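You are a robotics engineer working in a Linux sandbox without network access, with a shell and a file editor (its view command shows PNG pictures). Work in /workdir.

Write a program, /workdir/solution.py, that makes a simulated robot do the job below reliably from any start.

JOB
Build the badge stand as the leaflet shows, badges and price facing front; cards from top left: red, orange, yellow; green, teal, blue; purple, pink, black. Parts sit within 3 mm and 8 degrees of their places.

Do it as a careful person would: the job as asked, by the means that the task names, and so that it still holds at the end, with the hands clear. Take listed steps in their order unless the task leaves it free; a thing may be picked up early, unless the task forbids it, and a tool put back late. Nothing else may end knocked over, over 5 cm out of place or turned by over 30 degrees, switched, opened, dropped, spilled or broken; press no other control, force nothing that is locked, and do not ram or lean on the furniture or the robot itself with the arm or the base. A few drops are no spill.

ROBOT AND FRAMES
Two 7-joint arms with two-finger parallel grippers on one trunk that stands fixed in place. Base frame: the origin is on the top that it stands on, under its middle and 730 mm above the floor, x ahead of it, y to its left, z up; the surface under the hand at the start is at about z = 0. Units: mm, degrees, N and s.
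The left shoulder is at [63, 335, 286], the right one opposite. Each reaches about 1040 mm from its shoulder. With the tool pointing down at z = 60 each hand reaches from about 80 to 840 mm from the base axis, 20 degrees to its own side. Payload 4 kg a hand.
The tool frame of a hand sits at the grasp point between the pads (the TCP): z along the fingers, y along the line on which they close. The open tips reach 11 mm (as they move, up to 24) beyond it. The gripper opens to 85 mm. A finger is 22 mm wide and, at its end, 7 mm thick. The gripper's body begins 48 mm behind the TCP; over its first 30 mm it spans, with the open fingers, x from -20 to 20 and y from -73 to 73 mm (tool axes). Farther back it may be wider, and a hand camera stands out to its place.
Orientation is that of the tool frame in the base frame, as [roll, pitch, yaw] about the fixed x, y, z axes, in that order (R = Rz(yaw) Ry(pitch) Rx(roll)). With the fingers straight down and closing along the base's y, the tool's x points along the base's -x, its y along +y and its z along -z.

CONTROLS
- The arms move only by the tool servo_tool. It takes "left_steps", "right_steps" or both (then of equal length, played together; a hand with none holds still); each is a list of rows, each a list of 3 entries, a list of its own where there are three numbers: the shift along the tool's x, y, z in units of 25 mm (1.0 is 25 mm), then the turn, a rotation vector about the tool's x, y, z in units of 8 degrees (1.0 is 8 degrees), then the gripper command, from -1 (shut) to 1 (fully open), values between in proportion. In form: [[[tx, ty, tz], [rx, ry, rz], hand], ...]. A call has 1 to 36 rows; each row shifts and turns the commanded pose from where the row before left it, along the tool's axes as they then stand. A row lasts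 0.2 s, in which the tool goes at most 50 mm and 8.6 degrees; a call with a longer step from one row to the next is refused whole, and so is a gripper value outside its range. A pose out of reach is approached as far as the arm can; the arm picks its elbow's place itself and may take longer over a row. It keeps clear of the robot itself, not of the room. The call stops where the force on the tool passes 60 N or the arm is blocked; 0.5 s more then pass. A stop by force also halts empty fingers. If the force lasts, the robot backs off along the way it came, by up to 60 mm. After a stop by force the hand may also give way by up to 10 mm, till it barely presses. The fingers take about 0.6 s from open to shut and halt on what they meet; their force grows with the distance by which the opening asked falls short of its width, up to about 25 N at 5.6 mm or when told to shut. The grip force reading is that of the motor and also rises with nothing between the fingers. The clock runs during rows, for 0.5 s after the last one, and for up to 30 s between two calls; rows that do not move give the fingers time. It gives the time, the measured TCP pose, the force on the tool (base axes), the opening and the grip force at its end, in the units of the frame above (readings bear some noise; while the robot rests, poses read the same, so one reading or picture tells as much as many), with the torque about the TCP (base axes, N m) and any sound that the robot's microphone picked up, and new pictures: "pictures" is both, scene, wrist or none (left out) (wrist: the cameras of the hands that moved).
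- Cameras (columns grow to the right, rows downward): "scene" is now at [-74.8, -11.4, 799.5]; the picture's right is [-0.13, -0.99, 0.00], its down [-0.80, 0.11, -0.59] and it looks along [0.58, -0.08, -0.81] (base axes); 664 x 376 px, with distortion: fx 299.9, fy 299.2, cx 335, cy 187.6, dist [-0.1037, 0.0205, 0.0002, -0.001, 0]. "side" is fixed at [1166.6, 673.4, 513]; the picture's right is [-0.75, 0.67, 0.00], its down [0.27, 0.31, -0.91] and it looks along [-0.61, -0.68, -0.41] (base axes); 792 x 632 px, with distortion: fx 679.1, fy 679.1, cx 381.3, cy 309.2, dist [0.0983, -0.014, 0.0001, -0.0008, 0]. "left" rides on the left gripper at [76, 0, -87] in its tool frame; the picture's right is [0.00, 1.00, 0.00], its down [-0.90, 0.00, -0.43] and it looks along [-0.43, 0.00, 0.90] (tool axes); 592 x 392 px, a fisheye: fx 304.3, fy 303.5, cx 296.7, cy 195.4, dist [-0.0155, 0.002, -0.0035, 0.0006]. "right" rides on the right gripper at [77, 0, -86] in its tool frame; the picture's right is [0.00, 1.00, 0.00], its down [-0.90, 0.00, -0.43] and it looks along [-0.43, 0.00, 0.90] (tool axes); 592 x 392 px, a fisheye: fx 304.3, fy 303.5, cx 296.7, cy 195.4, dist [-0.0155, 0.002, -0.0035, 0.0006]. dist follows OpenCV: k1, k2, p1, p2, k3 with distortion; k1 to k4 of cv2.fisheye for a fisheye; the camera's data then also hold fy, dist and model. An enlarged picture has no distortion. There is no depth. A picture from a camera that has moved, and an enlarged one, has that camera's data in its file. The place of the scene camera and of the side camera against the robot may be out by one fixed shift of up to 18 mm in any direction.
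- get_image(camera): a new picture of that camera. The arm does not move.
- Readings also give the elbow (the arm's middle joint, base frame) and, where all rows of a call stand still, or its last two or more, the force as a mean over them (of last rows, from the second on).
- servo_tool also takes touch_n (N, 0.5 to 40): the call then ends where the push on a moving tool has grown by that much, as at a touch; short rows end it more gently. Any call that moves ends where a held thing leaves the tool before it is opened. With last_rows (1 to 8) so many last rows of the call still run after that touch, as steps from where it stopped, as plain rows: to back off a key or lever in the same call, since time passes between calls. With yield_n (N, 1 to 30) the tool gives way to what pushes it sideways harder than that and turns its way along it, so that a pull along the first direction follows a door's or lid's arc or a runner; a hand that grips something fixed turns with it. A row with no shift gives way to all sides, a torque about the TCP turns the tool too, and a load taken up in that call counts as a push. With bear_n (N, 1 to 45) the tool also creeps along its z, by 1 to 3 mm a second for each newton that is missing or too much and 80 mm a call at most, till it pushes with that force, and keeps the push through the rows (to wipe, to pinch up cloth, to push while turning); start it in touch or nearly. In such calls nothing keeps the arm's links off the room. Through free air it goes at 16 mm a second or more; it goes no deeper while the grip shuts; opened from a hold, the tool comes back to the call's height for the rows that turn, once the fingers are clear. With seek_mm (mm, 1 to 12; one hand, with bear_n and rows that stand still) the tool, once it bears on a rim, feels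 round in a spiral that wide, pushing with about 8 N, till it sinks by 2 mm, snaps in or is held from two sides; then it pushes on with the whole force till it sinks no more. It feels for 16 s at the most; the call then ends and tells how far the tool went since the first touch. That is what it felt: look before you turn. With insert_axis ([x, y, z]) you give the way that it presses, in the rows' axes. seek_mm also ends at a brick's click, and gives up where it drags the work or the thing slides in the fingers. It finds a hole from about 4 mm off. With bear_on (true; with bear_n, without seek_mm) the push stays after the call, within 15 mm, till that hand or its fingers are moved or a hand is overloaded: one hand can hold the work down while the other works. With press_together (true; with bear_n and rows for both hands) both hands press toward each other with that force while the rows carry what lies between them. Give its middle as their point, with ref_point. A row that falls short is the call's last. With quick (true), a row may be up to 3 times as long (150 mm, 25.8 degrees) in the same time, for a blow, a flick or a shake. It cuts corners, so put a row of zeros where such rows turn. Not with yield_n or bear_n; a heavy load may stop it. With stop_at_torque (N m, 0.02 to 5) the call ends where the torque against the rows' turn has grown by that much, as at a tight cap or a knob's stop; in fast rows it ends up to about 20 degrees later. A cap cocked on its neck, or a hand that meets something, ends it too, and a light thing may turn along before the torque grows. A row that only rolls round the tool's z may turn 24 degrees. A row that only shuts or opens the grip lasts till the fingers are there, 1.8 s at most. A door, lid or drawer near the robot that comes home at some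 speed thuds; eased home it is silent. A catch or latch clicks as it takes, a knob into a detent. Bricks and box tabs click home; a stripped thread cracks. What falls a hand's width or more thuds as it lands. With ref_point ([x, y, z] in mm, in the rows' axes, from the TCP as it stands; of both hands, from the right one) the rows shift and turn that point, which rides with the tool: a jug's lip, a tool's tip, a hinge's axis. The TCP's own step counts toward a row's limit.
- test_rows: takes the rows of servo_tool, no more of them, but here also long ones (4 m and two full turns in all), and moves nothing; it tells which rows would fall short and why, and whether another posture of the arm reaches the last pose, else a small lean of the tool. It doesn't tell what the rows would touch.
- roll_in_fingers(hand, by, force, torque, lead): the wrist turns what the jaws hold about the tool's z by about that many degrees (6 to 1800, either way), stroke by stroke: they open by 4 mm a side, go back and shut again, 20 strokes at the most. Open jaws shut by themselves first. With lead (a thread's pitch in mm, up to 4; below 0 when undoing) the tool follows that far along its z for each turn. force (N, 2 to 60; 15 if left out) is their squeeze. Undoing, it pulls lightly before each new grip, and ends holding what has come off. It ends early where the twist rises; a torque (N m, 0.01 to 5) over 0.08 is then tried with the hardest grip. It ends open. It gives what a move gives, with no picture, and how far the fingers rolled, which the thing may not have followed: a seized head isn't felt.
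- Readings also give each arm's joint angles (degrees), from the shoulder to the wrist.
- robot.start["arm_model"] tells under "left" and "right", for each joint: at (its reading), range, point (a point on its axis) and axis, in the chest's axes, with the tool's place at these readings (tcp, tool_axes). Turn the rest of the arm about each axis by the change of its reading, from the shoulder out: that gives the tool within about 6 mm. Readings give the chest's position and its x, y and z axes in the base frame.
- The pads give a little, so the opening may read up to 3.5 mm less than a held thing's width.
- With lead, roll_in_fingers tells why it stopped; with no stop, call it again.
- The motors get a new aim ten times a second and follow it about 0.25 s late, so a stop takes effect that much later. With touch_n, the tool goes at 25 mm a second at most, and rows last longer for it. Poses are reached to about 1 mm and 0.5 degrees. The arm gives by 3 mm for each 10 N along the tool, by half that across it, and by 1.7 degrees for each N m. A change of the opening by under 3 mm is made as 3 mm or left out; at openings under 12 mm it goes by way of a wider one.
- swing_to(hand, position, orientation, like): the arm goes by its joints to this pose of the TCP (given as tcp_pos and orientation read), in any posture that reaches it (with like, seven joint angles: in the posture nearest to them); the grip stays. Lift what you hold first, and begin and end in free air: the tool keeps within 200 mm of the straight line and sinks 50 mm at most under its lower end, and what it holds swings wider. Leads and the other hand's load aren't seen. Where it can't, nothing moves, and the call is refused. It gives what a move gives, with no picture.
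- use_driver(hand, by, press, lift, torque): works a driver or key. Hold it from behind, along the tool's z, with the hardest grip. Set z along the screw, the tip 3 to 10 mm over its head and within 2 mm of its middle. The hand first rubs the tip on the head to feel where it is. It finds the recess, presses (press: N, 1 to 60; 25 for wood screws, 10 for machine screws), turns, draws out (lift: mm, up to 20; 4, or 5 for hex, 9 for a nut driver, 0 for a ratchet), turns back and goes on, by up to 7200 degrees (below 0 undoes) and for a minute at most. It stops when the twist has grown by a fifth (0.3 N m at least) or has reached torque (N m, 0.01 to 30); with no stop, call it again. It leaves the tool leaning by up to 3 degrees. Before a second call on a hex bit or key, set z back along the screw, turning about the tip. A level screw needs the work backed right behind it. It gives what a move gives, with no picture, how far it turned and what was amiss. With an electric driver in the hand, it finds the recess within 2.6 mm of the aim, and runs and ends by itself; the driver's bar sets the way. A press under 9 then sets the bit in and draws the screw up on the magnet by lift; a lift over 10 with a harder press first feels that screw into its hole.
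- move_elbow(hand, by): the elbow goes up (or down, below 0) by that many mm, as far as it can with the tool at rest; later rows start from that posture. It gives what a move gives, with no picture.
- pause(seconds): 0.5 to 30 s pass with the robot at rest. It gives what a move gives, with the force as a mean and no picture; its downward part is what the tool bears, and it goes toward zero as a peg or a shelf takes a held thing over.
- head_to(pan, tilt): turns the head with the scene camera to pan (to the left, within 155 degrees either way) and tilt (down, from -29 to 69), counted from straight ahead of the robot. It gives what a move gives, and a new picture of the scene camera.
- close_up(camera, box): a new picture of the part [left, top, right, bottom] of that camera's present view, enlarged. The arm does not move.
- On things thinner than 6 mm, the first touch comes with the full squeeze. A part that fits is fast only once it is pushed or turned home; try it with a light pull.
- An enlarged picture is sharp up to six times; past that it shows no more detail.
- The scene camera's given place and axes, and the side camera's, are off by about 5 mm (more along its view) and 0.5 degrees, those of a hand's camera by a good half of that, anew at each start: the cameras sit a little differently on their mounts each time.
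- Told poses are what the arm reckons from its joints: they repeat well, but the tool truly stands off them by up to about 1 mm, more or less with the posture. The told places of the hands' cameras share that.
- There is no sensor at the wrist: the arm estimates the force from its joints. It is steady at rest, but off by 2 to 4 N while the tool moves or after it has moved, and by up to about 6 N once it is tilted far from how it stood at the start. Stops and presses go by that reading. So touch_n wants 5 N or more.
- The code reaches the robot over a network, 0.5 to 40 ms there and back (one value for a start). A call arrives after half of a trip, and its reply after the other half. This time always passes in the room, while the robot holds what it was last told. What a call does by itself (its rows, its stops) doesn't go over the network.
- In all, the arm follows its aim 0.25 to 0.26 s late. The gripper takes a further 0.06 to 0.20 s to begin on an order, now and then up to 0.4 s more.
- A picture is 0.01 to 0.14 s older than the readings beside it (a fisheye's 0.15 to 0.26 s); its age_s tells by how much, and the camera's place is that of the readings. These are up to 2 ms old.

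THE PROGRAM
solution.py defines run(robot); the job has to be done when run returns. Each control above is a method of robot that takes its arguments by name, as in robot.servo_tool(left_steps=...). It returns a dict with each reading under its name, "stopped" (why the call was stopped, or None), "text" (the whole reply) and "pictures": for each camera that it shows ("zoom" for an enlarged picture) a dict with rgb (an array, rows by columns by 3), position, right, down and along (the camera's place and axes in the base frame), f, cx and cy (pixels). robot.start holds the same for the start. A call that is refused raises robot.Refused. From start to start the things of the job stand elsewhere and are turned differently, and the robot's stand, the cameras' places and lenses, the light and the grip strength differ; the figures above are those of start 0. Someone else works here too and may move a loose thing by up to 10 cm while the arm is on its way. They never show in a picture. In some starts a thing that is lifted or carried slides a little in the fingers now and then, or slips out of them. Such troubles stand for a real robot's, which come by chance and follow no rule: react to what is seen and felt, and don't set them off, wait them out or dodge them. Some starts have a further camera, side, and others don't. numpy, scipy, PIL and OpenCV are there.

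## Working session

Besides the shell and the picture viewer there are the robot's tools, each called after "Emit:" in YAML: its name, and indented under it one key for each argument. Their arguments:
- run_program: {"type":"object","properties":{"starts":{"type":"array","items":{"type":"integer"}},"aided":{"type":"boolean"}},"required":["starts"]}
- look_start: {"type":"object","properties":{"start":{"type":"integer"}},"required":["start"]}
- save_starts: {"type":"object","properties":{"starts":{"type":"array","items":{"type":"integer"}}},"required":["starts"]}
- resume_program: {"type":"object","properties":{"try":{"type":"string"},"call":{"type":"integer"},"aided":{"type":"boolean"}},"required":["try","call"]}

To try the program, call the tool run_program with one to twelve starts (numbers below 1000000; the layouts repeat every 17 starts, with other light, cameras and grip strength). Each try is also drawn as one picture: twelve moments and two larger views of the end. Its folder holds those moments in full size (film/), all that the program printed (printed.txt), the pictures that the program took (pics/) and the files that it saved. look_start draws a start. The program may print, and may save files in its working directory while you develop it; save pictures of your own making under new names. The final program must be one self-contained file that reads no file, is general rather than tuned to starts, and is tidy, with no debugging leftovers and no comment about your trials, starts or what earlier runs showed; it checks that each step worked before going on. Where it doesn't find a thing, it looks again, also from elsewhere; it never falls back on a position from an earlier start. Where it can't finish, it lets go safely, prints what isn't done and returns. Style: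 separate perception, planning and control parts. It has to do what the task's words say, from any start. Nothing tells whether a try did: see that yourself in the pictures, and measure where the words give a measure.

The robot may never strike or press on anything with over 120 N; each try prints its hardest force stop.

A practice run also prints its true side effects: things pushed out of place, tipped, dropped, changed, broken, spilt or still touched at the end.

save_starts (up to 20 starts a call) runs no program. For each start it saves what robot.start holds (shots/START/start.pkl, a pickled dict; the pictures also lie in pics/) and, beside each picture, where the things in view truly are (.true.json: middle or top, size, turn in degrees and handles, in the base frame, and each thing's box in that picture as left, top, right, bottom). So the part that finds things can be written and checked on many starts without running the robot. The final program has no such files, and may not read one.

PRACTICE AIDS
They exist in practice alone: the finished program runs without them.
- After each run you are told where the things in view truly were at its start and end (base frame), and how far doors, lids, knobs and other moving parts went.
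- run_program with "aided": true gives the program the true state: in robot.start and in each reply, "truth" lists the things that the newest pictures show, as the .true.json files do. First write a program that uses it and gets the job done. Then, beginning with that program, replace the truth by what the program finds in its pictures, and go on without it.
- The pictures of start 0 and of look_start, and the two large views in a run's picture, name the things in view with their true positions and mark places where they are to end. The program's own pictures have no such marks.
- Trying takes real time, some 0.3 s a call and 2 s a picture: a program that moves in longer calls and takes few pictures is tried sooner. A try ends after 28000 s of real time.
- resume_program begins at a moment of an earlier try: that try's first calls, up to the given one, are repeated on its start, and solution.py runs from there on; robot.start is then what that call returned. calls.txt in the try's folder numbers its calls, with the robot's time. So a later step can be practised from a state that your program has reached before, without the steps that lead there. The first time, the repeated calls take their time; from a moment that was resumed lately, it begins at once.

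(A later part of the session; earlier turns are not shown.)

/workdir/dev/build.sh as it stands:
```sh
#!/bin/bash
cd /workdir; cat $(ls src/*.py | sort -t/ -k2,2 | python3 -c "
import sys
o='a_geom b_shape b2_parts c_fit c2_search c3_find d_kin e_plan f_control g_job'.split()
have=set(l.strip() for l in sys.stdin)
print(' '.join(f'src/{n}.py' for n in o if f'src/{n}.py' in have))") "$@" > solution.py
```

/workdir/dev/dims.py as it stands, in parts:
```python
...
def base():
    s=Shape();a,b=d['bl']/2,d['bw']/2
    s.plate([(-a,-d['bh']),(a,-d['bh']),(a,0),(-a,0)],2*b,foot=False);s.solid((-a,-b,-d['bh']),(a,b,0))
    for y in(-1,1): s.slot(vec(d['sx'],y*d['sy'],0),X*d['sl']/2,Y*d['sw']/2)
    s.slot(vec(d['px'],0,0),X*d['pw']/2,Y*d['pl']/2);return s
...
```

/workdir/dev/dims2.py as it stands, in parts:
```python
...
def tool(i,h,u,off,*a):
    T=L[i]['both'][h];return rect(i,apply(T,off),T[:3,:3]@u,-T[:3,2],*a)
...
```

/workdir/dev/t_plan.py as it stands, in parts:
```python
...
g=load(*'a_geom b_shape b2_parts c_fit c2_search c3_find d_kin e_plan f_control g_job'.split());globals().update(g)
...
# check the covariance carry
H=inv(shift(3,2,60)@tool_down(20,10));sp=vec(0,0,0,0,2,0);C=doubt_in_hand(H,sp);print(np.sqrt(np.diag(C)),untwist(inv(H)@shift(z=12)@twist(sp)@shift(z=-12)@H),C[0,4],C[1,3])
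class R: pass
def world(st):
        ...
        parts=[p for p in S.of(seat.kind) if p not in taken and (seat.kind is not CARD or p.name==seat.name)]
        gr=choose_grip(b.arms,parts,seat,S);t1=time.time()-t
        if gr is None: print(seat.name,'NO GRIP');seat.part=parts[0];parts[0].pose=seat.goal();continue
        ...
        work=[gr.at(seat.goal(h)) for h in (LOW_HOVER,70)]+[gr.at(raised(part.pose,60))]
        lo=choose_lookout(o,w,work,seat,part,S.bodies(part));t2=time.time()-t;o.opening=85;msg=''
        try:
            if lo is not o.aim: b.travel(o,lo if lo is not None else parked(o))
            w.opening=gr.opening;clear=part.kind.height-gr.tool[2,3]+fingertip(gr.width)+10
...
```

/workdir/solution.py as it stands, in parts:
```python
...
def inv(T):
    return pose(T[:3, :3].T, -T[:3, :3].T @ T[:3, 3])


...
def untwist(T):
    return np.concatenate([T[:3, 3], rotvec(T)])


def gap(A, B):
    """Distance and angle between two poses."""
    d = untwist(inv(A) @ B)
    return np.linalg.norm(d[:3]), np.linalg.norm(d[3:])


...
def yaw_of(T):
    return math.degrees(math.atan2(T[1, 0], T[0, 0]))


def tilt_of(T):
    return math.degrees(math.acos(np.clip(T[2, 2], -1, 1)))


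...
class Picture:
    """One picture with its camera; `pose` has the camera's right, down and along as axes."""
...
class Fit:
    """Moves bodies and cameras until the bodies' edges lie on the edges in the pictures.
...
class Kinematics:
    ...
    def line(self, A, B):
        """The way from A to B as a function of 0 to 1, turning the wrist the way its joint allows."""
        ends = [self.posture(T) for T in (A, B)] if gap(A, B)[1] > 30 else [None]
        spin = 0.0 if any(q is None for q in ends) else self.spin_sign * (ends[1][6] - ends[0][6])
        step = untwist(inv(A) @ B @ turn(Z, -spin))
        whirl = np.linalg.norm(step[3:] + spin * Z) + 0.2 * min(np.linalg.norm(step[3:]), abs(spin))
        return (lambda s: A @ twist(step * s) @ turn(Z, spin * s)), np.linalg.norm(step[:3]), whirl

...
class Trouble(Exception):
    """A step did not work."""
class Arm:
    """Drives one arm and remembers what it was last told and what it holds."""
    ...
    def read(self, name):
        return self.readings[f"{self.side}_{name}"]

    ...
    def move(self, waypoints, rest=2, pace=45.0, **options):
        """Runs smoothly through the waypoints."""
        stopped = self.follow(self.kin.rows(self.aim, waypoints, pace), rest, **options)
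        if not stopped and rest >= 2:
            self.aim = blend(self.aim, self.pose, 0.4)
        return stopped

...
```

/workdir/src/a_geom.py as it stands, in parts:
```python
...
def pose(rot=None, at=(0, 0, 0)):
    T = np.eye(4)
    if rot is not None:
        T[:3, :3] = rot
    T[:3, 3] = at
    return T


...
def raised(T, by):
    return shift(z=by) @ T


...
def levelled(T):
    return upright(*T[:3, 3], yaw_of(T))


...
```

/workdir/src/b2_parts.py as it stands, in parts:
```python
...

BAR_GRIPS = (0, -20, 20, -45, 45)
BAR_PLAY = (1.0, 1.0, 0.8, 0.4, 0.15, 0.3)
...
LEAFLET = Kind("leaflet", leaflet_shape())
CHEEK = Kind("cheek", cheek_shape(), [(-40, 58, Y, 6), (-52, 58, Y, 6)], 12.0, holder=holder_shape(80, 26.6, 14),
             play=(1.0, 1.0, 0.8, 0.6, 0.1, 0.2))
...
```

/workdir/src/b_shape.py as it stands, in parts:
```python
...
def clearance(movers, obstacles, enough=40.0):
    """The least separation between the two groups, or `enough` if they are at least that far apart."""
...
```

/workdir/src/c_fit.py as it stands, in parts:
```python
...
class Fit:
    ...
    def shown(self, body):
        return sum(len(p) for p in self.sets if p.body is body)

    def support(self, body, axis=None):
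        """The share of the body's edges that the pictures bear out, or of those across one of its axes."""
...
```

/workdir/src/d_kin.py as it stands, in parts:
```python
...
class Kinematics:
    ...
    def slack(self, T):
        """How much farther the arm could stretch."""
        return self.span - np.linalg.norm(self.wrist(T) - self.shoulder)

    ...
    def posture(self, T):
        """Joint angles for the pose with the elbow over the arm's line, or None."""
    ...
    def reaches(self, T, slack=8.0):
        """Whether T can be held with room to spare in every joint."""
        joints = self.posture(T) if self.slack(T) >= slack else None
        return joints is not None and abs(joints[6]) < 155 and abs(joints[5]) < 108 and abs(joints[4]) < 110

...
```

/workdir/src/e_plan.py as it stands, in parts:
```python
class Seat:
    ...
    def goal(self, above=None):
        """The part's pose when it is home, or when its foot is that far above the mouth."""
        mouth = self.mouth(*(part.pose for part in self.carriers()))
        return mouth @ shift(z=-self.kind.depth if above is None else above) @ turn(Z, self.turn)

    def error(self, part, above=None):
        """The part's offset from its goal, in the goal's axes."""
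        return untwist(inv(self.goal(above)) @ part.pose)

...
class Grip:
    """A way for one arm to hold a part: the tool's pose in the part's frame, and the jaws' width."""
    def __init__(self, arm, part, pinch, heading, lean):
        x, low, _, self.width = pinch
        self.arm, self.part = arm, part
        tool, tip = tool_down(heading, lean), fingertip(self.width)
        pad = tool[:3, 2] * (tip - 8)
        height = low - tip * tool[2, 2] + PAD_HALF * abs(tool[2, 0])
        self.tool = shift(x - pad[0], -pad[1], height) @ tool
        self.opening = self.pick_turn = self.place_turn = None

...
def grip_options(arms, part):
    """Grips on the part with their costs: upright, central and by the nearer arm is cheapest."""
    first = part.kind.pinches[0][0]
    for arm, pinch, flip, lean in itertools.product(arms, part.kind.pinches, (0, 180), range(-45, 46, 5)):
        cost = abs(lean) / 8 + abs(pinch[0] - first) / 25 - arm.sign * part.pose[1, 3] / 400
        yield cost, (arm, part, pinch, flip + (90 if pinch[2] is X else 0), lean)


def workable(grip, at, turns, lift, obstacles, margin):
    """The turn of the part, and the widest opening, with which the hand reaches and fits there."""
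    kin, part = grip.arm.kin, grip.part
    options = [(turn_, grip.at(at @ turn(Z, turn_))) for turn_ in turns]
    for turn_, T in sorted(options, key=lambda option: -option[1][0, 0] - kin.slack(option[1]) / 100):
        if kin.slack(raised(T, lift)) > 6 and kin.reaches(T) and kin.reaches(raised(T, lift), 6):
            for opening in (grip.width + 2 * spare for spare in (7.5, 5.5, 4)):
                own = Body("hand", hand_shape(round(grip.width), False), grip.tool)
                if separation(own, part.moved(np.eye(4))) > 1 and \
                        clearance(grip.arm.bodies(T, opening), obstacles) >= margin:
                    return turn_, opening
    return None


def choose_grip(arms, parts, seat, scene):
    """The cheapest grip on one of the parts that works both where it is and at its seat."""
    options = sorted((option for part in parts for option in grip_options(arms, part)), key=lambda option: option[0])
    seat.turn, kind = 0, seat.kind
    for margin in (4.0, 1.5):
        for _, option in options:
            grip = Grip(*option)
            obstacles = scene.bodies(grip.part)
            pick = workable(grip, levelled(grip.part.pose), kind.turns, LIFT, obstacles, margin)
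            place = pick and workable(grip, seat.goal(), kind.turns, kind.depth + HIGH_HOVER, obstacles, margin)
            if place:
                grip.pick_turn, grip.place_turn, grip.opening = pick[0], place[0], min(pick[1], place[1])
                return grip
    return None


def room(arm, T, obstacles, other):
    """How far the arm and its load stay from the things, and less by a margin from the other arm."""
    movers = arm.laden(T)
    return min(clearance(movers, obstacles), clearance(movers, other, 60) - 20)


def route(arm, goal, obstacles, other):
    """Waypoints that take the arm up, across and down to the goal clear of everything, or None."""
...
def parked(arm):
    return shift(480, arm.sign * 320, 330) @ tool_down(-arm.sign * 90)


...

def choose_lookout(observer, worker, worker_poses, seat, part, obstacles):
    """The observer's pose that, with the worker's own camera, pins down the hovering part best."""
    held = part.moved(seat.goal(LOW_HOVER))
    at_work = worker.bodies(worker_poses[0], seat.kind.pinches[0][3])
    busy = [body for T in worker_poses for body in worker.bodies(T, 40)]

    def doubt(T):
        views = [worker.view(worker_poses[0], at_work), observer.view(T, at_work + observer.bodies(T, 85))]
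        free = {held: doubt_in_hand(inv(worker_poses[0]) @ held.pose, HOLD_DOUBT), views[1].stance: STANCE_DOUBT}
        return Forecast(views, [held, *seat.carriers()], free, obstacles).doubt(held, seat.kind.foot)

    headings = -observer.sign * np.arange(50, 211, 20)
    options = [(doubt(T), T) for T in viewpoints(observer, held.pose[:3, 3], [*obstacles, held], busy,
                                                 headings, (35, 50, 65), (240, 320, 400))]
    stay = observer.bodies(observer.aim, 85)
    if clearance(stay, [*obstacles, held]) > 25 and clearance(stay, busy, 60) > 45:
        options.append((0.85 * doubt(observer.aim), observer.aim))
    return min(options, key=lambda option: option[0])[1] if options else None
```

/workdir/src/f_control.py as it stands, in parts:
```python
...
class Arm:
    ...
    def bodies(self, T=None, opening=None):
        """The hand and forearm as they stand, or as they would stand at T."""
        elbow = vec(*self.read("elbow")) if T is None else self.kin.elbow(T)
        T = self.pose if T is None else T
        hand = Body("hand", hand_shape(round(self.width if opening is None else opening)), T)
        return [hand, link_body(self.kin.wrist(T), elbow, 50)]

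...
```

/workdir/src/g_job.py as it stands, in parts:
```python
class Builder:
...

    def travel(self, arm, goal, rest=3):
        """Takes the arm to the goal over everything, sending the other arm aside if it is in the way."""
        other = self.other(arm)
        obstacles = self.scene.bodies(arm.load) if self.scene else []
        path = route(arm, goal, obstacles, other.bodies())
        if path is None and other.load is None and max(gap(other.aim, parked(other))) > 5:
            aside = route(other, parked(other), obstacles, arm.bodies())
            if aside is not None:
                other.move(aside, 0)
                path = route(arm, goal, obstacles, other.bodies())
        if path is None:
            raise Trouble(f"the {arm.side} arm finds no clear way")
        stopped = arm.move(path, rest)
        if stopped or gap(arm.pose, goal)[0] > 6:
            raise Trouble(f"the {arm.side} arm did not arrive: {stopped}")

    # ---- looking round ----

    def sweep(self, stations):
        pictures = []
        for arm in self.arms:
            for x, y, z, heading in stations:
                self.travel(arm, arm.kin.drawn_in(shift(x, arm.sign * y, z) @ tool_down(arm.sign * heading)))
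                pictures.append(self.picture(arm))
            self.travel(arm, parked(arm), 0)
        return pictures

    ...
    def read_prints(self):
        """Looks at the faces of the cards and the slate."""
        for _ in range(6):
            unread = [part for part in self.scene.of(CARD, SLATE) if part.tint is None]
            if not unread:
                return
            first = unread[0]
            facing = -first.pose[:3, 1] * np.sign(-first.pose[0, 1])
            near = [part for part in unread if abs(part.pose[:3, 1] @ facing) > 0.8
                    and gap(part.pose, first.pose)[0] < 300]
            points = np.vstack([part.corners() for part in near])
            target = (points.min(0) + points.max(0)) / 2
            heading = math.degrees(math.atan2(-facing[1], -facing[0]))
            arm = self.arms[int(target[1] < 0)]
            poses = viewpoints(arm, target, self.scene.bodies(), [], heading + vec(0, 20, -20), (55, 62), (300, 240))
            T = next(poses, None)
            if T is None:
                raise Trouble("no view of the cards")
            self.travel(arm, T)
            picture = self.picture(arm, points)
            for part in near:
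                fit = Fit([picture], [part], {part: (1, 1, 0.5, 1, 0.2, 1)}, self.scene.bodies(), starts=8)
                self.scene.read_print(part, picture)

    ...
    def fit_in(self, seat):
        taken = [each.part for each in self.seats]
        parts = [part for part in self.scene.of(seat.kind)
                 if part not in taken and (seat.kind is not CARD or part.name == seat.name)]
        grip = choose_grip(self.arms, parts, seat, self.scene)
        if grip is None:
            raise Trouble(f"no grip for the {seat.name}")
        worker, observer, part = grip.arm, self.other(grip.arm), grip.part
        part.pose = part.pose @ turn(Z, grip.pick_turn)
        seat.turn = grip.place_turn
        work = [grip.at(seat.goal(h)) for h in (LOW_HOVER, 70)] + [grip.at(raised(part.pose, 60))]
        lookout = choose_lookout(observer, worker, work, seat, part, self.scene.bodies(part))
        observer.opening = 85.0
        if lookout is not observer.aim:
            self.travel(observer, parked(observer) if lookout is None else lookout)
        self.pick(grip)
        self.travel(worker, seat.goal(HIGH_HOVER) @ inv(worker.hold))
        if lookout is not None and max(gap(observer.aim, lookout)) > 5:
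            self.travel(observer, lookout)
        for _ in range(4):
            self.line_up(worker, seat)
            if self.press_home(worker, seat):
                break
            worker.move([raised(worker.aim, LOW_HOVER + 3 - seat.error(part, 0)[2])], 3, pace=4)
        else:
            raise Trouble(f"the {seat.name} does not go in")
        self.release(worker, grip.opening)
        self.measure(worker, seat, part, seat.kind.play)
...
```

```bash
cd /workdir && sed -i 's/BAR_GRIPS = (0, -20, 20, -45, 45)/BAR_GRIPS = (0, -20, 20, -45, 45, -66, 66, -76, 76)/; s/\[(-40, 58, Y, 6), (-52, 58, Y, 6)\]/[(-40, 62, Y, 6), (-52, 62, Y, 6)]/' src/b2_parts.py && sed -i 's/part.moved(np.eye(4))) > 1 and/part.moved(np.eye(4))) > 0.5 and/' src/e_plan.py && sed -i 's/abs(joints\[6\]) < 155/abs(joints[6]) < 140/' src/d_kin.py && python3 dev/t_plan.py 0 15 13 14 7 4 9 11 16| grep -v "card\|dowel" | cut -c1-170
```

```text
[1.6 0.6 0.2 0.7 1.9 0. ] [-1.6 -0.6  0.2 -0.7  1.9 -0. ] -2.9702744667515084 0.3934851241518351
start 0 0
left cheek  left  from[725. 125.] x=-40 lean=0 open=21.0 hd=0 | look (array([  -0. , -262.1,  199.5]), 90, 18) top 147 0.0 0.7 0.8
right cheek right from[725. -45.] x=-36 lean=15 open=21.0 hd=180 | look (array([-168.5,  200.8,  199.5]), -50, 37) top 149 0.0 0.7 0.8
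low rail    right from[ 575. -267.] x=0 lean=0 open=37.0 hd=-90 | look (array([-214.5,  298.8,  174.5]), -50, 37) top 132 0.0 0.4 0.5
middle rail right from[ 575. -157.] x=1 lean=5 open=37.0 hd=-90 | look (array([-168.5,  298.8,  144.5]), -50, 37) top 163 0.0 0.7 0.8
top rail    right from[ 575. -212.] x=0 lean=0 open=37.0 hd=-90 | look (array([-122.5,  298.8,  114.5]), -50, 37) top 172 0.0 0.4 0.5
header      right from[ 575. -322.] x=0 lean=0 open=37.0 hd=-90 | look (array([-168.5,  200.8,  203.5]), -50, 37) top 286 0.0 0.3 0.5
price slate left  from[660. 320.] x=0 lean=0 open=85.0 hd=180 | look (array([-112.1, -307.9,  240.4]), 70, 18) top 91 0.0 0.3 0.4
start 15 0
left cheek  left  from[775. 125.] x=-47 lean=25 open=21.0 hd=0 | look (array([ -89.7, -246.3,  199.5]), 70, 18) top 190 0.0 0.6 0.8
right cheek NO GRIP
low rail    right from[ 625. -267.] x=0 lean=0 open=37.0 hd=-90 | look (array([-210.6,  251. ,  243.4]), -50, 37) top 132 0.0 0.3 0.5
middle rail right from[ 710. -366.] x=-66 lean=0 open=37.0 hd=90 | look (array([-164.6,  251. ,  213.4]), -50, 37) top 162 0.2 1.2 1.3
top rail    right from[ 625. -212.] x=0 lean=0 open=37.0 hd=-90 | look (array([-118.6,  251. ,  183.4]), -50, 37) top 172 0.0 0.4 0.5
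header      right from[ 625. -322.] x=0 lean=0 open=37.0 hd=-90 | look (array([-168.5,  200.8,  203.5]), -50, 37) top 286 0.0 0.2 0.4
price slate left  from[710. 320.] x=0 lean=0 open=85.0 hd=180 | look (array([-165.3, -197. ,  317.4]), 50, 22) top 171 0.0 0.2 0.4
start 13 0
left cheek  left  from[725. 125.] x=-40 lean=0 open=21.0 hd=0 | look (array([  -0. , -262.1,  199.5]), 90, 18) top 147 0.0 0.6 0.8
right cheek right from[725. -45.] x=-36 lean=15 open=21.0 hd=180 | look (array([-168.5,  200.8,  199.5]), -50, 37) top 149 0.0 0.6 0.7
low rail    right from[ 575. -267.] x=0 lean=0 open=37.0 hd=-90 | look (array([-214.5,  298.8,  174.5]), -50, 37) top 132 0.0 0.4 0.5
middle rail right from[ 575. -157.] x=1 lean=5 open=37.0 hd=-90 | look (array([-168.5,  298.8,  144.5]), -50, 37) top 163 0.0 0.7 0.8
top rail    right from[ 575. -212.] x=0 lean=0 open=37.0 hd=-90 | look (array([-122.5,  298.8,  114.5]), -50, 37) top 172 0.0 0.4 0.5
header      right from[ 761. -144.] x=1 lean=5 open=37.0 hd=-90 | look (array([-168.5,  200.8,  203.5]), -50, 37) top 287 0.0 0.4 0.5
price slate left  from[660. 320.] x=0 lean=0 open=85.0 hd=180 | look (array([-112.1, -307.9,  240.4]), 70, 18) top 91 0.0 0.3 0.4
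start 14 0
left cheek  left  from[675. 125.] x=-40 lean=0 open=21.0 hd=0 | look (array([  -0. , -262.1,  199.5]), 90, 18) top 147 0.0 0.7 0.8
right cheek right from[675. -45.] x=-40 lean=0 open=21.0 hd=0 | look (array([ -0. , 262.1, 199.5]), -90, 18) top 147 0.0 0.6 0.8
low rail    right from[ 568. -155.] x=0 lean=0 open=37.0 hd=-90 | look (array([-46. , 360.1, 174.5]), -90, 18) top 132 0.0 0.4 0.5
middle rail right from[ 548. -253.] x=-20 lean=0 open=30 hd=-90 | look (array([168.5, 200.8, 197.5]), -130, 37) top 162 2.9 3.5 3.9
top rail    right from[ 525. -212.] x=0 lean=0 open=37.0 hd=-90 | look (array([214.5, 200.8, 167.5]), -130, 37) top 172 0.0 0.4 0.6
header      right from[ 487. -352.] x=0 lean=0 open=37.0 hd=-90 | look (array([-168.5,  200.8,  203.5]), -50, 37) top 286 0.0 0.3 0.5
price slate left  from[610. 320.] x=0 lean=0 open=85.0 hd=180 | look (array([-112.1, -307.9,  240.4]), 70, 18) top 91 0.0 0.4 0.6
start 7 0
left cheek  left  from[725. 125.] x=-40 lean=0 open=21.0 hd=0 | look (array([  -0. , -262.1,  199.5]), 90, 18) top 147 0.0 0.7 0.9
right cheek right from[725. -45.] x=-36 lean=15 open=21.0 hd=180 | look (array([-168.5,  200.8,  199.5]), -50, 37) top 149 0.0 0.6 0.8
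low rail    right from[ 612. -264.] x=0 lean=0 open=37.0 hd=-90 | look (array([-214.5,  298.8,  174.5]), -50, 37) top 132 0.0 0.4 0.6
middle rail left  from[448.  48.] x=-45 lean=0 open=30 hd=-90 | look (array([ 126.4, -150.6,  151.7]), 130, 37) the right arm finds no clear way 0.4 1.0 2.3
top rail    right from[ 575. -212.] x=0 lean=0 open=37.0 hd=-90 | look (array([-210.6,  251. ,  243.4]), -50, 18) top 172 0.0 0.4 0.6
header      right from[ 575. -322.] x=0 lean=0 open=37.0 hd=-90 | look (array([-168.5,  200.8,  203.5]), -50, 37) top 286 0.0 0.3 0.5
price slate left  from[660. 320.] x=0 lean=0 open=85.0 hd=180 | look (array([-112.1, -307.9,  240.4]), 70, 18) top 91 0.0 0.3 0.4
start 4 0
left cheek  left  from[725. 125.] x=-40 lean=0 open=21.0 hd=0 | look (array([  -0. , -262.1,  199.5]), 90, 18) top 147 0.0 0.7 0.8
right cheek left  from[725. -45.] x=-43 lean=10 open=21.0 hd=180 | look (array([ -89.7, -246.3,  199.5]), 70, 18) top 149 0.0 0.3 0.6
low rail    right from[ 575. -267.] x=0 lean=0 open=37.0 hd=-90 | look (array([-210.6,  251. ,  243.4]), -50, 37) top 132 0.0 0.4 0.6
middle rail right from[ 575. -157.] x=1 lean=5 open=37.0 hd=-90 | look (array([168.5, 200.8, 197.5]), -130, 18) top 163 0.0 0.8 1.2
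top rail    right from[ 575. -212.] x=0 lean=0 open=37.0 hd=-90 | look (array([214.5, 200.8, 167.5]), -130, 18) top 172 0.0 0.4 0.6
header      right from[ 639. -325.] x=0 lean=0 open=37.0 hd=-90 | look (array([-168.5,  200.8,  203.5]), -50, 37) top 286 0.0 0.3 0.5
price slate left  from[660. 320.] x=0 lean=0 open=85.0 hd=180 | look (array([-112.1, -307.9,  240.4]), 70, 18) top 91 0.0 0.3 0.5
start 9 0
left cheek  left  from[725. 125.] x=-40 lean=0 open=21.0 hd=0 | look (array([  -0. , -262.1,  199.5]), 90, 18) top 147 0.0 0.7 0.8
right cheek right from[725. -45.] x=-36 lean=15 open=21.0 hd=180 | look (array([-168.5,  200.8,  199.5]), -50, 37) top 149 0.0 0.6 0.8
low rail    right from[ 575. -157.] x=0 lean=0 open=37.0 hd=-90 | look (array([-214.5,  298.8,  174.5]), -50, 37) top 172 0.0 0.4 0.6
middle rail right from[ 575. -267.] x=-20 lean=0 open=30 hd=90 | look (array([-168.5,  298.8,  144.5]), -50, 37) top 162 0.0 0.9 1.0
top rail    right from[ 575. -212.] x=0 lean=0 open=37.0 hd=-90 | look (array([-122.5,  298.8,  114.5]), -50, 37) top 172 0.0 0.5 0.6
header      right from[ 640. -322.] x=0 lean=0 open=37.0 hd=-90 | look (array([-168.5,  200.8,  203.5]), -50, 37) top 286 0.0 0.3 0.5
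price slate left  from[660. 320.] x=0 lean=0 open=85.0 hd=180 | look (array([-112.1, -307.9,  240.4]), 70, 18) top 91 0.0 0.3 0.5
start 11 0
left cheek  left  from[725. 125.] x=-40 lean=0 open=21.0 hd=0 | look (array([  -0. , -262.1,  199.5]), 90, 18) top 147 0.0 0.7 0.9
right cheek right from[725. -45.] x=-36 lean=15 open=21.0 hd=180 | look (array([-168.5,  200.8,  199.5]), -50, 37) top 149 0.0 0.7 0.9
low rail    right from[ 575. -267.] x=0 lean=0 open=37.0 hd=-90 | look (array([-214.5,  298.8,  174.5]), -50, 37) top 132 0.0 0.4 0.5
middle rail right from[ 575. -157.] x=1 lean=5 open=37.0 hd=-90 | look (array([-168.5,  298.8,  144.5]), -50, 37) top 163 0.0 0.8 1.0
top rail    right from[ 575. -212.] x=0 lean=0 open=37.0 hd=-90 | look (array([-122.5,  298.8,  114.5]), -50, 37) top 172 0.0 0.4 0.6
header      right from[ 593. -353.] x=0 lean=0 open=37.0 hd=-90 | look (array([-168.5,  200.8,  203.5]), -50, 37) top 286 0.0 0.3 0.5
price slate left  from[660. 320.] x=0 lean=0 open=85.0 hd=180 | look (array([-112.1, -307.9,  240.4]), 70, 18) top 91 0.0 0.3 0.5
start 16 0
left cheek  left  from[725. 125.] x=-40 lean=0 open=21.0 hd=0 | look (array([  -0. , -262.1,  199.5]), 90, 18) top 147 0.0 0.7 0.9
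right cheek right from[725. -45.] x=-36 lean=15 open=21.0 hd=180 | look (array([-168.5,  200.8,  199.5]), -50, 37) top 149 0.0 0.6 0.8
low rail    right from[ 626. -263.] x=0 lean=0 open=37.0 hd=-90 | look (array([-214.5,  298.8,  174.5]), -50, 37) top 132 0.0 0.4 0.7
middle rail right from[ 575. -157.] x=1 lean=5 open=37.0 hd=-90 | look (array([-168.5,  298.8,  144.5]), -50, 37) top 163 0.0 1.1 1.4
top rail    right from[ 575. -212.] x=0 lean=0 open=37.0 hd=-90 | look (array([-122.5,  298.8,  114.5]), -50, 37) top 172 0.0 0.7 0.9
header      right from[ 575. -322.] x=0 lean=0 open=37.0 hd=-90 | look (array([-168.5,  200.8,  203.5]), -50, 37) top 286 0.0 0.3 0.4
price slate left  from[660. 320.] x=0 lean=0 open=85.0 hd=180 | look (array([-112.1, -307.9,  240.4]), 70, 18) top 91 0.0 0.3 0.4
```

```bash
cd /workdir && cat > dev/t_x.py <<'EOF'
import sys;sys.path.insert(0,'dev');from t_plan import *
b=world(15);S=b.scene
for part in S.of(CHEEK):
  for a in b.arms:
    for pin,hd,lean in itertools.product(CHEEK.pinches[1:],(0,180),range(-45,46,5)):
        gr=Grip(a,part,pin,hd,lean);T=gr.at(part.pose)
        if a.kin.reaches(T) and a.kin.slack(raised(T,22))>6:
            print(part.pose[:2,3],a.side,hd,lean,round(a.kin.slack(T)),a.kin.posture(T)[4:],[None if (q:=a.kin.posture(gr.at(s.goal()))) is None else q[3:] for s in b.seats[:2]],round(clearance(a.bodies(T,21),S.bodies(part))))
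print(b.arms[0].kin.limits.T)
EOF
python3 dev/t_x.py
```

```text
[1.6 0.6 0.2 0.7 1.9 0. ] [-1.6 -0.6  0.2 -0.7  1.9 -0. ] -2.9702744667515084 0.3934851241518351
[775. -45.] left 0 45 9 [-45.9  77.4 -87.5] [array([96.9, 79.3, 37.1, 56. ]), array([126. , 125.3,  33. ,  20. ])] -14
[775. -45.] left 180 -45 9 [-45.9  77.4  92.4] [array([  96.9,   79.3,   37.1, -124. ]), array([ 126. ,  125.4,   33. , -160. ])] 29
[775. -45.] right 0 -45 12 [-45.8  77.3  91. ] [None, None] 40
[775. -45.] right 180 45 12 [-45.8  77.3 -89.1] [None, None] 40
[775. 125.] left 0 25 10 [-25.1  84.4 -88.6] [array([ 82.4,  30.4,  38.9, 109.4]), array([109.5,  40.2,  19.7, 113. ])] 17
[775. 125.] left 0 30 12 [-30.2  84.1 -85.5] [array([86.7, 41.6, 35.7, 97.4]), array([114.2,  67.1,  17.1,  84.7])] 8
[775. 125.] left 0 35 13 [-35.2  84.3 -82.6] [array([90.6, 54.4, 34.2, 83.6]), array([118.5,  95.5,  19.2,  54.5])] 0
[775. 125.] left 0 40 13 [-40.   85.1 -79.9] [array([94. , 67.5, 34.7, 69.2]), array([122.5, 114.7,  25.1,  33.2])] -10
[775. 125.] left 0 45 12 [-44.8  86.3 -77.5] [array([96.9, 79.3, 37.1, 56. ]), array([126. , 125.3,  33. ,  20. ])] -20
[775. 125.] left 180 -45 12 [-44.8  86.4 102.4] [array([  96.9,   79.3,   37.1, -124. ]), array([ 126. ,  125.4,   33. , -160. ])] 11
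[775. 125.] left 180 -40 13 [-40.   85.1 100.1] [array([  94. ,   67.5,   34.7, -110.8]), array([ 122.5,  114.7,   25.1, -146.8])] 17
[775. 125.] left 180 -35 13 [-35.2  84.4  97.4] [array([ 90.6,  54.4,  34.2, -96.4]), array([ 118.5,   95.6,   19.2, -125.5])] 22
[775. 125.] left 180 -30 12 [-30.2  84.1  94.4] [array([ 86.7,  41.6,  35.7, -82.6]), array([114.2,  67.1,  17.1, -95.3])] 28
[775. 125.] left 180 -25 10 [-25.1  84.5  91.3] [array([ 82.4,  30.4,  38.9, -70.6]), array([109.6,  40.2,  19.7, -67. ])] 30
[[-175. -126. -175.    2. -175. -117. -175.]
 [ 175.  126.  175.  145.  175.  117.  175.]]
```

```bash
cd /workdir && python3 - <<'EOF'
p='src/e_plan.py';s=open(p).read()
a=s.index("def choose_grip(");b=s.index("def room(")
s=s[:a]+'''def choose_grip(arms, part, seat, scene):
    """The cheapest grip on the part that works both where it is and at the seat, or None."""
    options = sorted(grip_options(arms, part), key=lambda option: option[0])
    obstacles, kind = scene.bodies(part), seat.kind
    for margin in (3.5, 1.5):
        for cost, option in options:
            grip = Grip(*option)
            pick = workable(grip, levelled(part.pose), kind.turns, LIFT, obstacles, margin)
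            place = pick and workable(grip, seat.goal(), kind.turns, kind.depth + HIGH_HOVER, obstacles, margin)
            if place:
                grip.pick_turn, grip.place_turn, grip.opening = pick[0], place[0], min(pick[1], place[1])
                grip.cost = cost - margin
                return grip
    return None


def choose_part(arms, parts, seat, twin, scene):
    """The grip on whichever part suits the seat, bearing in mind that the other must suit its twin."""
    plans = []
    for part in parts:
        grip = choose_grip(arms, part, seat, scene)
        if grip:
            rest = [choose_grip(arms, other, twin, scene) for other in parts if twin and other is not part]
            plans.append((grip.cost + sum(later.cost if later else 20 for later in rest), grip))
    return min(plans, key=lambda plan: plan[0])[1] if plans else None


'''+s[b:]
s=s.replace("self.opening = self.pick_turn = self.place_turn = None","self.opening = self.pick_turn = self.place_turn = self.cost = None")
s=s.replace("def choose_lookout(","def lookouts(").replace('''"""The observer's pose that, with the worker's own camera, pins down the hovering part best."""''','''"""Poses for the observer, sorted by how well they and the worker's camera pin down the hovering part."""''')
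s=s.replace("    return min(options, key=lambda option: option[0])[1] if options else None","    return [T for _, T in sorted(options, key=lambda option: option[0])]")
open(p,'w').write(s)
p='src/g_job.py';s=open(p).read()
a=s.index("    def travel(");b=s.index("    # ---- looking round")
s=s[:a]+'''    def travel(self, arm, *goals, rest=3):
        """Takes the arm to the first of the goals that it has a clear way to, sending the other arm aside if need be."""
        other = self.other(arm)
        obstacles = self.scene.bodies(arm.load) if self.scene else []
        for goal in goals:
            path = route(arm, goal, obstacles, other.bodies())
            if path is None and other.load is None and route(arm, goal, obstacles, other.bodies(parked(other))) is not None:
                aside = route(other, parked(other), obstacles, arm.bodies())
                if aside is not None:
                    other.move(aside, 0)
                    path = route(arm, goal, obstacles, other.bodies())
            if path is not None:
                stopped = arm.move(path, rest) if path else None
                if stopped or gap(arm.pose, goal)[0] > 8:
                    raise Trouble(f"the {arm.side} arm did not arrive: {stopped}")
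                return goal
        raise Trouble(f"the {arm.side} arm finds no clear way")

'''+s[b:]
s=s.replace("parked(arm), 0)","parked(arm), rest=0)")
s=s.replace('''        grip = choose_grip(self.arms, parts, seat, self.scene)
''','''        twin = next((each for each in self.seats if each.kind is seat.kind and each is not seat and not each.part), None)
        grip = choose_part(self.arms, parts, seat, twin, self.scene)
''')
s=s.replace('''        lookout = choose_lookout(observer, worker, work, seat, part, self.scene.bodies(part))
        observer.opening = 85.0
        if lookout is not observer.aim:
            self.travel(observer, parked(observer) if lookout is None else lookout)
''','''        posts = lookouts(observer, worker, work, seat, part, self.scene.bodies(part))[:6] + [parked(observer)]
        observer.opening = 85.0
        lookout = self.travel(observer, *posts)
''').replace('''        if lookout is not None and max(gap(observer.aim, lookout)) > 5:
            self.travel(observer, lookout)
''','''        if max(gap(observer.aim, lookout)) > 5:
            self.travel(observer, *posts)
''')
s=s.replace('''            T = next(poses, None)
            if T is None:
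                raise Trouble("no view of the cards")
            self.travel(arm, T)
''','''            self.travel(arm, *poses)
''')
open(p,'w').write(s)
EOF
cat > dev/trace.py <<'EOF'


import time as _time, pickle as _pickle, traceback as _tb
np.set_printoptions(suppress=True,precision=2,linewidth=250)
_log=open('trace.txt','w');_n=[0];_calls=[0];_b=[None]
def _say(*a):
    print(f'[{_calls[0]} t={_b[0].arms[0].readings["t"]:.0f}]' if _b[0] else '',*a,file=_log,flush=True)
def _overlay(pic,fit):
    im=np.clip((pic.rgb[...,::-1]/255.)**.8*255,0,255).astype(np.uint8).copy()
    for p in fit.sets:
        if p.picture is not pic: continue
        for a,c,mt in zip(*pic_ends(p),p.match):
            m=(a+c)/2;a=m+(a-m)*.4;c=m+(c-m)*.4
            cv2.line(im,tuple(int(v) for v in a*16),tuple(int(v) for v in c*16),(255,0,255) if mt>.3 else (255,255,0),1,cv2.LINE_AA,4)
    return np.pad(im,((0,592-im.shape[0]),(0,0),(0,0)))
def pic_ends(p): return p.ends
_F=Fit.__init__
def _finit(self,pictures,bodies,free,others=(),starts=24):
    quiet=type(self) is not Fit or len(pictures)>3
    if not quiet:
        before={b:b.pose.copy() for b in free}
        st=dict(pics=[dict(data=p.data,stance=p.stance.pose.copy(),mount=p.mount.pose.copy(),screens=[(s.shape.boxes,s.pose) for s in p.screens]) for p in pictures],
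                bodies=[(getattr(b,'kind',b).name,b.pose.copy(),free.get(b)) for b in bodies],stances=[free.get(p.stance) for p in pictures],
                others=[(getattr(b,'kind',b).name,b.pose.copy(),b.shape.boxes) for b in others if b not in bodies])
    _F(self,pictures,bodies,free,others,starts)
    if quiet: return
    _n[0]+=1
    _pickle.dump(st,open(f'f{_n[0]:03d}.pkl','wb'))
    cv2.imwrite(f'f{_n[0]:03d}.jpg',np.hstack([_overlay(p,self) for p in pictures]),[1,88])
    _say(f'  fit{_n[0]}',' | '.join(f'{b.name[:6]} s={self.support(b):.2f}/{self.shown(b)} x={self.support(b,X):.2f}'+(f' d={untwist(inv(before[b])@b.pose)}' if b in before and i==0 else '') for i,b in enumerate(bodies)),
         *[f'st={untwist(inv(before[p.stance])@p.stance.pose)[:3]}' for p in pictures if p.stance in before])
Fit.__init__=_finit
_P=Picture.__init__
def _pinit(self,data,mount=None,screens=()):
    _P(self,data,mount,screens);self.data=data
    if _b[0]: _calls[0]+=1
Picture.__init__=_pinit
_C=Arm.call
def _call(self,action,**k):
    r=_C(self,action,**k);_calls[0]+=1
    if r or 'touch_n' in k or 'bear_n' in k: _say('  call',self.side,'stop:',r,'pos',self.pose[:3,3],'F',np.array(self.read('ft_force')),'w',self.read('gripper_width'))
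    t=self.readings.get('text','')
    for l in t.splitlines():
        if any(w in l.lower() for w in('sound','heard','thud','click','short','microphone')): _say('  text:',l[:200])
    return r
Arm.call=_call
def _wrap(cls,name,post=None,pre=None):
    f=getattr(cls,name)
    def w(self,*a,**k):
        if pre: pre(self,*a,**k)
        try: r=f(self,*a,**k)
        except Trouble as e:
            _say('TROUBLE in',name,type(e).__name__,e);raise
        if post: post(self,r,*a,**k)
        return r
    setattr(cls,name,w)
_wrap(Builder,'__init__',lambda s,r,*a:_b.__setitem__(0,s))
_wrap(Builder,'survey',lambda s,r:_say('SURVEY',[untwist(a.mount.pose) for a in s.arms],s.scene.base.pose[:3,3],' '.join(f'{p.name}({p.pose[0,3]:.0f},{p.pose[1,3]:.0f},{p.pose[2,3]:.0f},{yaw_of(p.pose):.0f}){"" if p.tint is None else p.tint}' for p in s.scene.parts)))
_wrap(Builder,'fit_in',pre=lambda s,seat:_say('SEAT',seat.name),post=lambda s,r,seat:_say('DONE',seat.name,seat.error(seat.part) if seat.part else None))
_wrap(Builder,'pick',pre=lambda s,g:_say(' pick',g.arm.side,g.part.pose[:3,3],'x',round(g.tool[0,3]),'lean',round(180-tilt_of(g.tool)),'open',g.opening),
      post=lambda s,r,g:_say('  held w',g.arm.read('gripper_width'),'f',g.arm.read('finger_force'),'J',np.array(g.arm.read('joint angles')).round(0)))
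_wrap(Builder,'measure',lambda s,r,w,seat,part,*a,**k:_say('   err',seat.error(part,0),'doubt %.2f'%r.doubt(part,seat.kind.foot),'track',untwist(inv(w.aim)@w.pose)))
_wrap(Builder,'press_home',lambda s,r,a,seat:_say('  pressed',r,seat.error(a.load,0) if a.load else None,'F',np.array(a.read('ft_force'))))
_wrap(Builder,'travel')
_run=run
def run(robot):
    t=_time.time()
    try: _run(robot)
    except Exception: _say(_tb.format_exc());print(_tb.format_exc()[-600:])
    _say('END real',round(_time.time()-t),'cpu',round(_time.process_time()))
EOF
python3 - <<'EOF'
p='/workdir/dev/t_plan.py';s=open(p).read()
s=s.replace("gr=choose_grip(b.arms,parts,seat,S)","twin=next((e for e in b.seats if e.kind is seat.kind and e is not seat and not e.part),None);gr=choose_part(b.arms,parts,seat,twin,S)")
s=s.replace("lo=choose_lookout(o,w,work,seat,part,S.bodies(part))","posts=lookouts(o,w,work,seat,part,S.bodies(part))[:6]+[parked(o)]").replace("if lo is not o.aim: b.travel(o,lo if lo is not None else parked(o))","lo=b.travel(o,*posts)")
s=s.replace("print(np.sqrt(np.diag(C))","0 and print(np.sqrt(np.diag(C))")
open(p,'w').write(s)
EOF
python3 dev/t_plan.py 15 7| grep -v "card\|dowel" | cut -c1-170; dev/build.sh dev/trace.py; python3 -c "import ast;ast.parse(open('solution.py').read())"
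```

```text
start 15 0
left cheek  left  from[775. -45.] x=-64 lean=45 open=21.0 hd=180 | look (array([133.6, -77.1, 199.9]), 150, 2) top 188 observer was sent aside 0.2 1.2 1.6
right cheek left  from[775. 125.] x=-47 lean=25 open=21.0 hd=0 | look (array([  89.7, -246.3,  199.5]), 110, 18) the left arm finds no clear way 0.0 0.5 0.9
low rail    right from[ 710. -366.] x=-66 lean=0 open=37.0 hd=90 | look (array([-198.7,   98. ,  150.2]), 0, 25) top 172 observer was sent aside 0.5 1.4 2.3
middle rail right from[ 625. -267.] x=0 lean=0 open=37.0 hd=-90 | look (array([-210.6,  251. ,  243.4]), -50, 18) top 162 0.0 0.4 0.6
top rail    right from[ 625. -212.] x=0 lean=0 open=37.0 hd=-90 | look (array([-164.6,  251. ,  213.4]), -50, 18) top 172 0.0 0.4 0.6
header      right from[ 625. -322.] x=0 lean=0 open=37.0 hd=-90 | look (array([-168.5,  200.8,  203.5]), -50, 37) top 286 0.0 0.2 0.4
price slate left  from[710. 320.] x=0 lean=0 open=85.0 hd=180 | look (array([-165.3, -197. ,  317.4]), 50, 22) top 171 0.0 0.3 0.5
start 7 0
left cheek  right from[725. -45.] x=-36 lean=15 open=21.0 hd=180 | look (array([-168.5,  200.8,  199.5]), -50, 37) top 149 0.0 0.6 0.7
right cheek left  from[725. 125.] x=-40 lean=0 open=21.0 hd=180 | look (array([-168.5, -200.8,  199.5]), 50, 37) top 187 0.0 0.6 0.9
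low rail    left  from[448.  48.] x=-20 lean=0 open=30 hd=-90 | look (array([-210.6, -251. ,  243.4]), 50, 37) top 212 0.2 0.8 1.1
middle rail right from[ 612. -264.] x=0 lean=0 open=37.0 hd=-90 | look (array([-210.6,  251. ,  243.4]), -50, 18) top 162 0.0 0.4 0.6
top rail    right from[ 575. -212.] x=0 lean=0 open=37.0 hd=-90 | look (array([-164.6,  251. ,  213.4]), -50, 18) top 172 0.0 0.5 0.7
header      right from[ 575. -322.] x=0 lean=0 open=37.0 hd=-90 | look (array([-168.5,  200.8,  203.5]), -50, 37) top 286 0.0 0.3 0.5
price slate left  from[660. 320.] x=0 lean=0 open=85.0 hd=180 | look (array([-112.1, -307.9,  240.4]), 70, 18) top 91 0.0 0.3 0.5
```

Emit:
run_program:
  starts: [0]

```text
start 0: the program ran to its end; ended at 408 s after 234 calls; force stops 0; side effects: none; picture: runs/008_start0/film.png
truly, at the start (base frame, mm): stepped cheek middle [725.0, -45.0, 57.0], turned 90.0 degrees; stepped cheek middle [725.0, 125.0, 57.0], turned 90.0 degrees; plain rail middle [575.0, -157.0, 20.0], turned 180.0 degrees; plain rail middle [575.0, -267.0, 20.0], turned 180.0 degrees; drilled rail middle [575.0, -212.0, 20.0], turned 180.0 degrees; dowel post middle [725.0, 255.0, 61.0], turned 90.0 degrees; dowel post middle [725.0, 325.0, 61.0], turned 90.0 degrees; header sign middle [575.0, -322.0, 30.0], turned 180.0 degrees; price slate middle [660.0, 320.0, 25.0], turned 90.0 degrees; red badge card middle [563.0, 220.0, 44.0], turned 90.0 degrees; orange badge card middle [663.0, 220.0, 44.0], turned 90.0 degrees; yellow badge card middle [463.0, 320.0, 44.0], turned 90.0 degrees; green badge card middle [613.0, 220.0, 44.0], turned 90.0 degrees; teal badge card middle [513.0, 220.0, 44.0], turned 90.0 degrees; blue badge card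 middle [513.0, 320.0, 44.0], turned 90.0 degrees; purple badge card middle [463.0, 220.0, 44.0], turned 90.0 degrees
truly, at the end (base frame, mm): stepped cheek middle [561.0, -83.0, 66.0], turned 180.0 degrees; stepped cheek middle [560.0, 113.0, 66.0], turned 180.0 degrees; plain rail middle [606.0, 14.0, 53.0], turned -90.0 degrees; plain rail middle [560.0, 14.0, 83.0], turned 90.0 degrees; drilled rail middle [515.0, 15.0, 113.0], turned 90.0 degrees; dowel post middle [725.0, 255.0, 61.0], turned 90.0 degrees; dowel post middle [725.0, 325.0, 61.0], turned 90.0 degrees; header sign middle [575.0, -322.0, 30.0], turned 180.0 degrees; price slate middle [660.0, 320.0, 25.0], turned 90.0 degrees; red badge card middle [520.0, -47.0, 148.0], turned 90.0 degrees; orange badge card middle [520.0, 15.0, 148.0], turned 90.0 degrees; yellow badge card middle [520.0, 77.0, 148.0], turned 90.0 degrees; green badge card middle [614.0, 220.0, 44.0], turned 90.0 degrees; teal badge card middle [514.0, 220.0, 44.0], turned 90.0 degrees; blue badge card middle [514.0, 320.0, 44.0], turned 90.0 degrees; purple badge card middle [464.0, 220.0, 44.0], turned 90.0 degrees
no grip for the green card
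```

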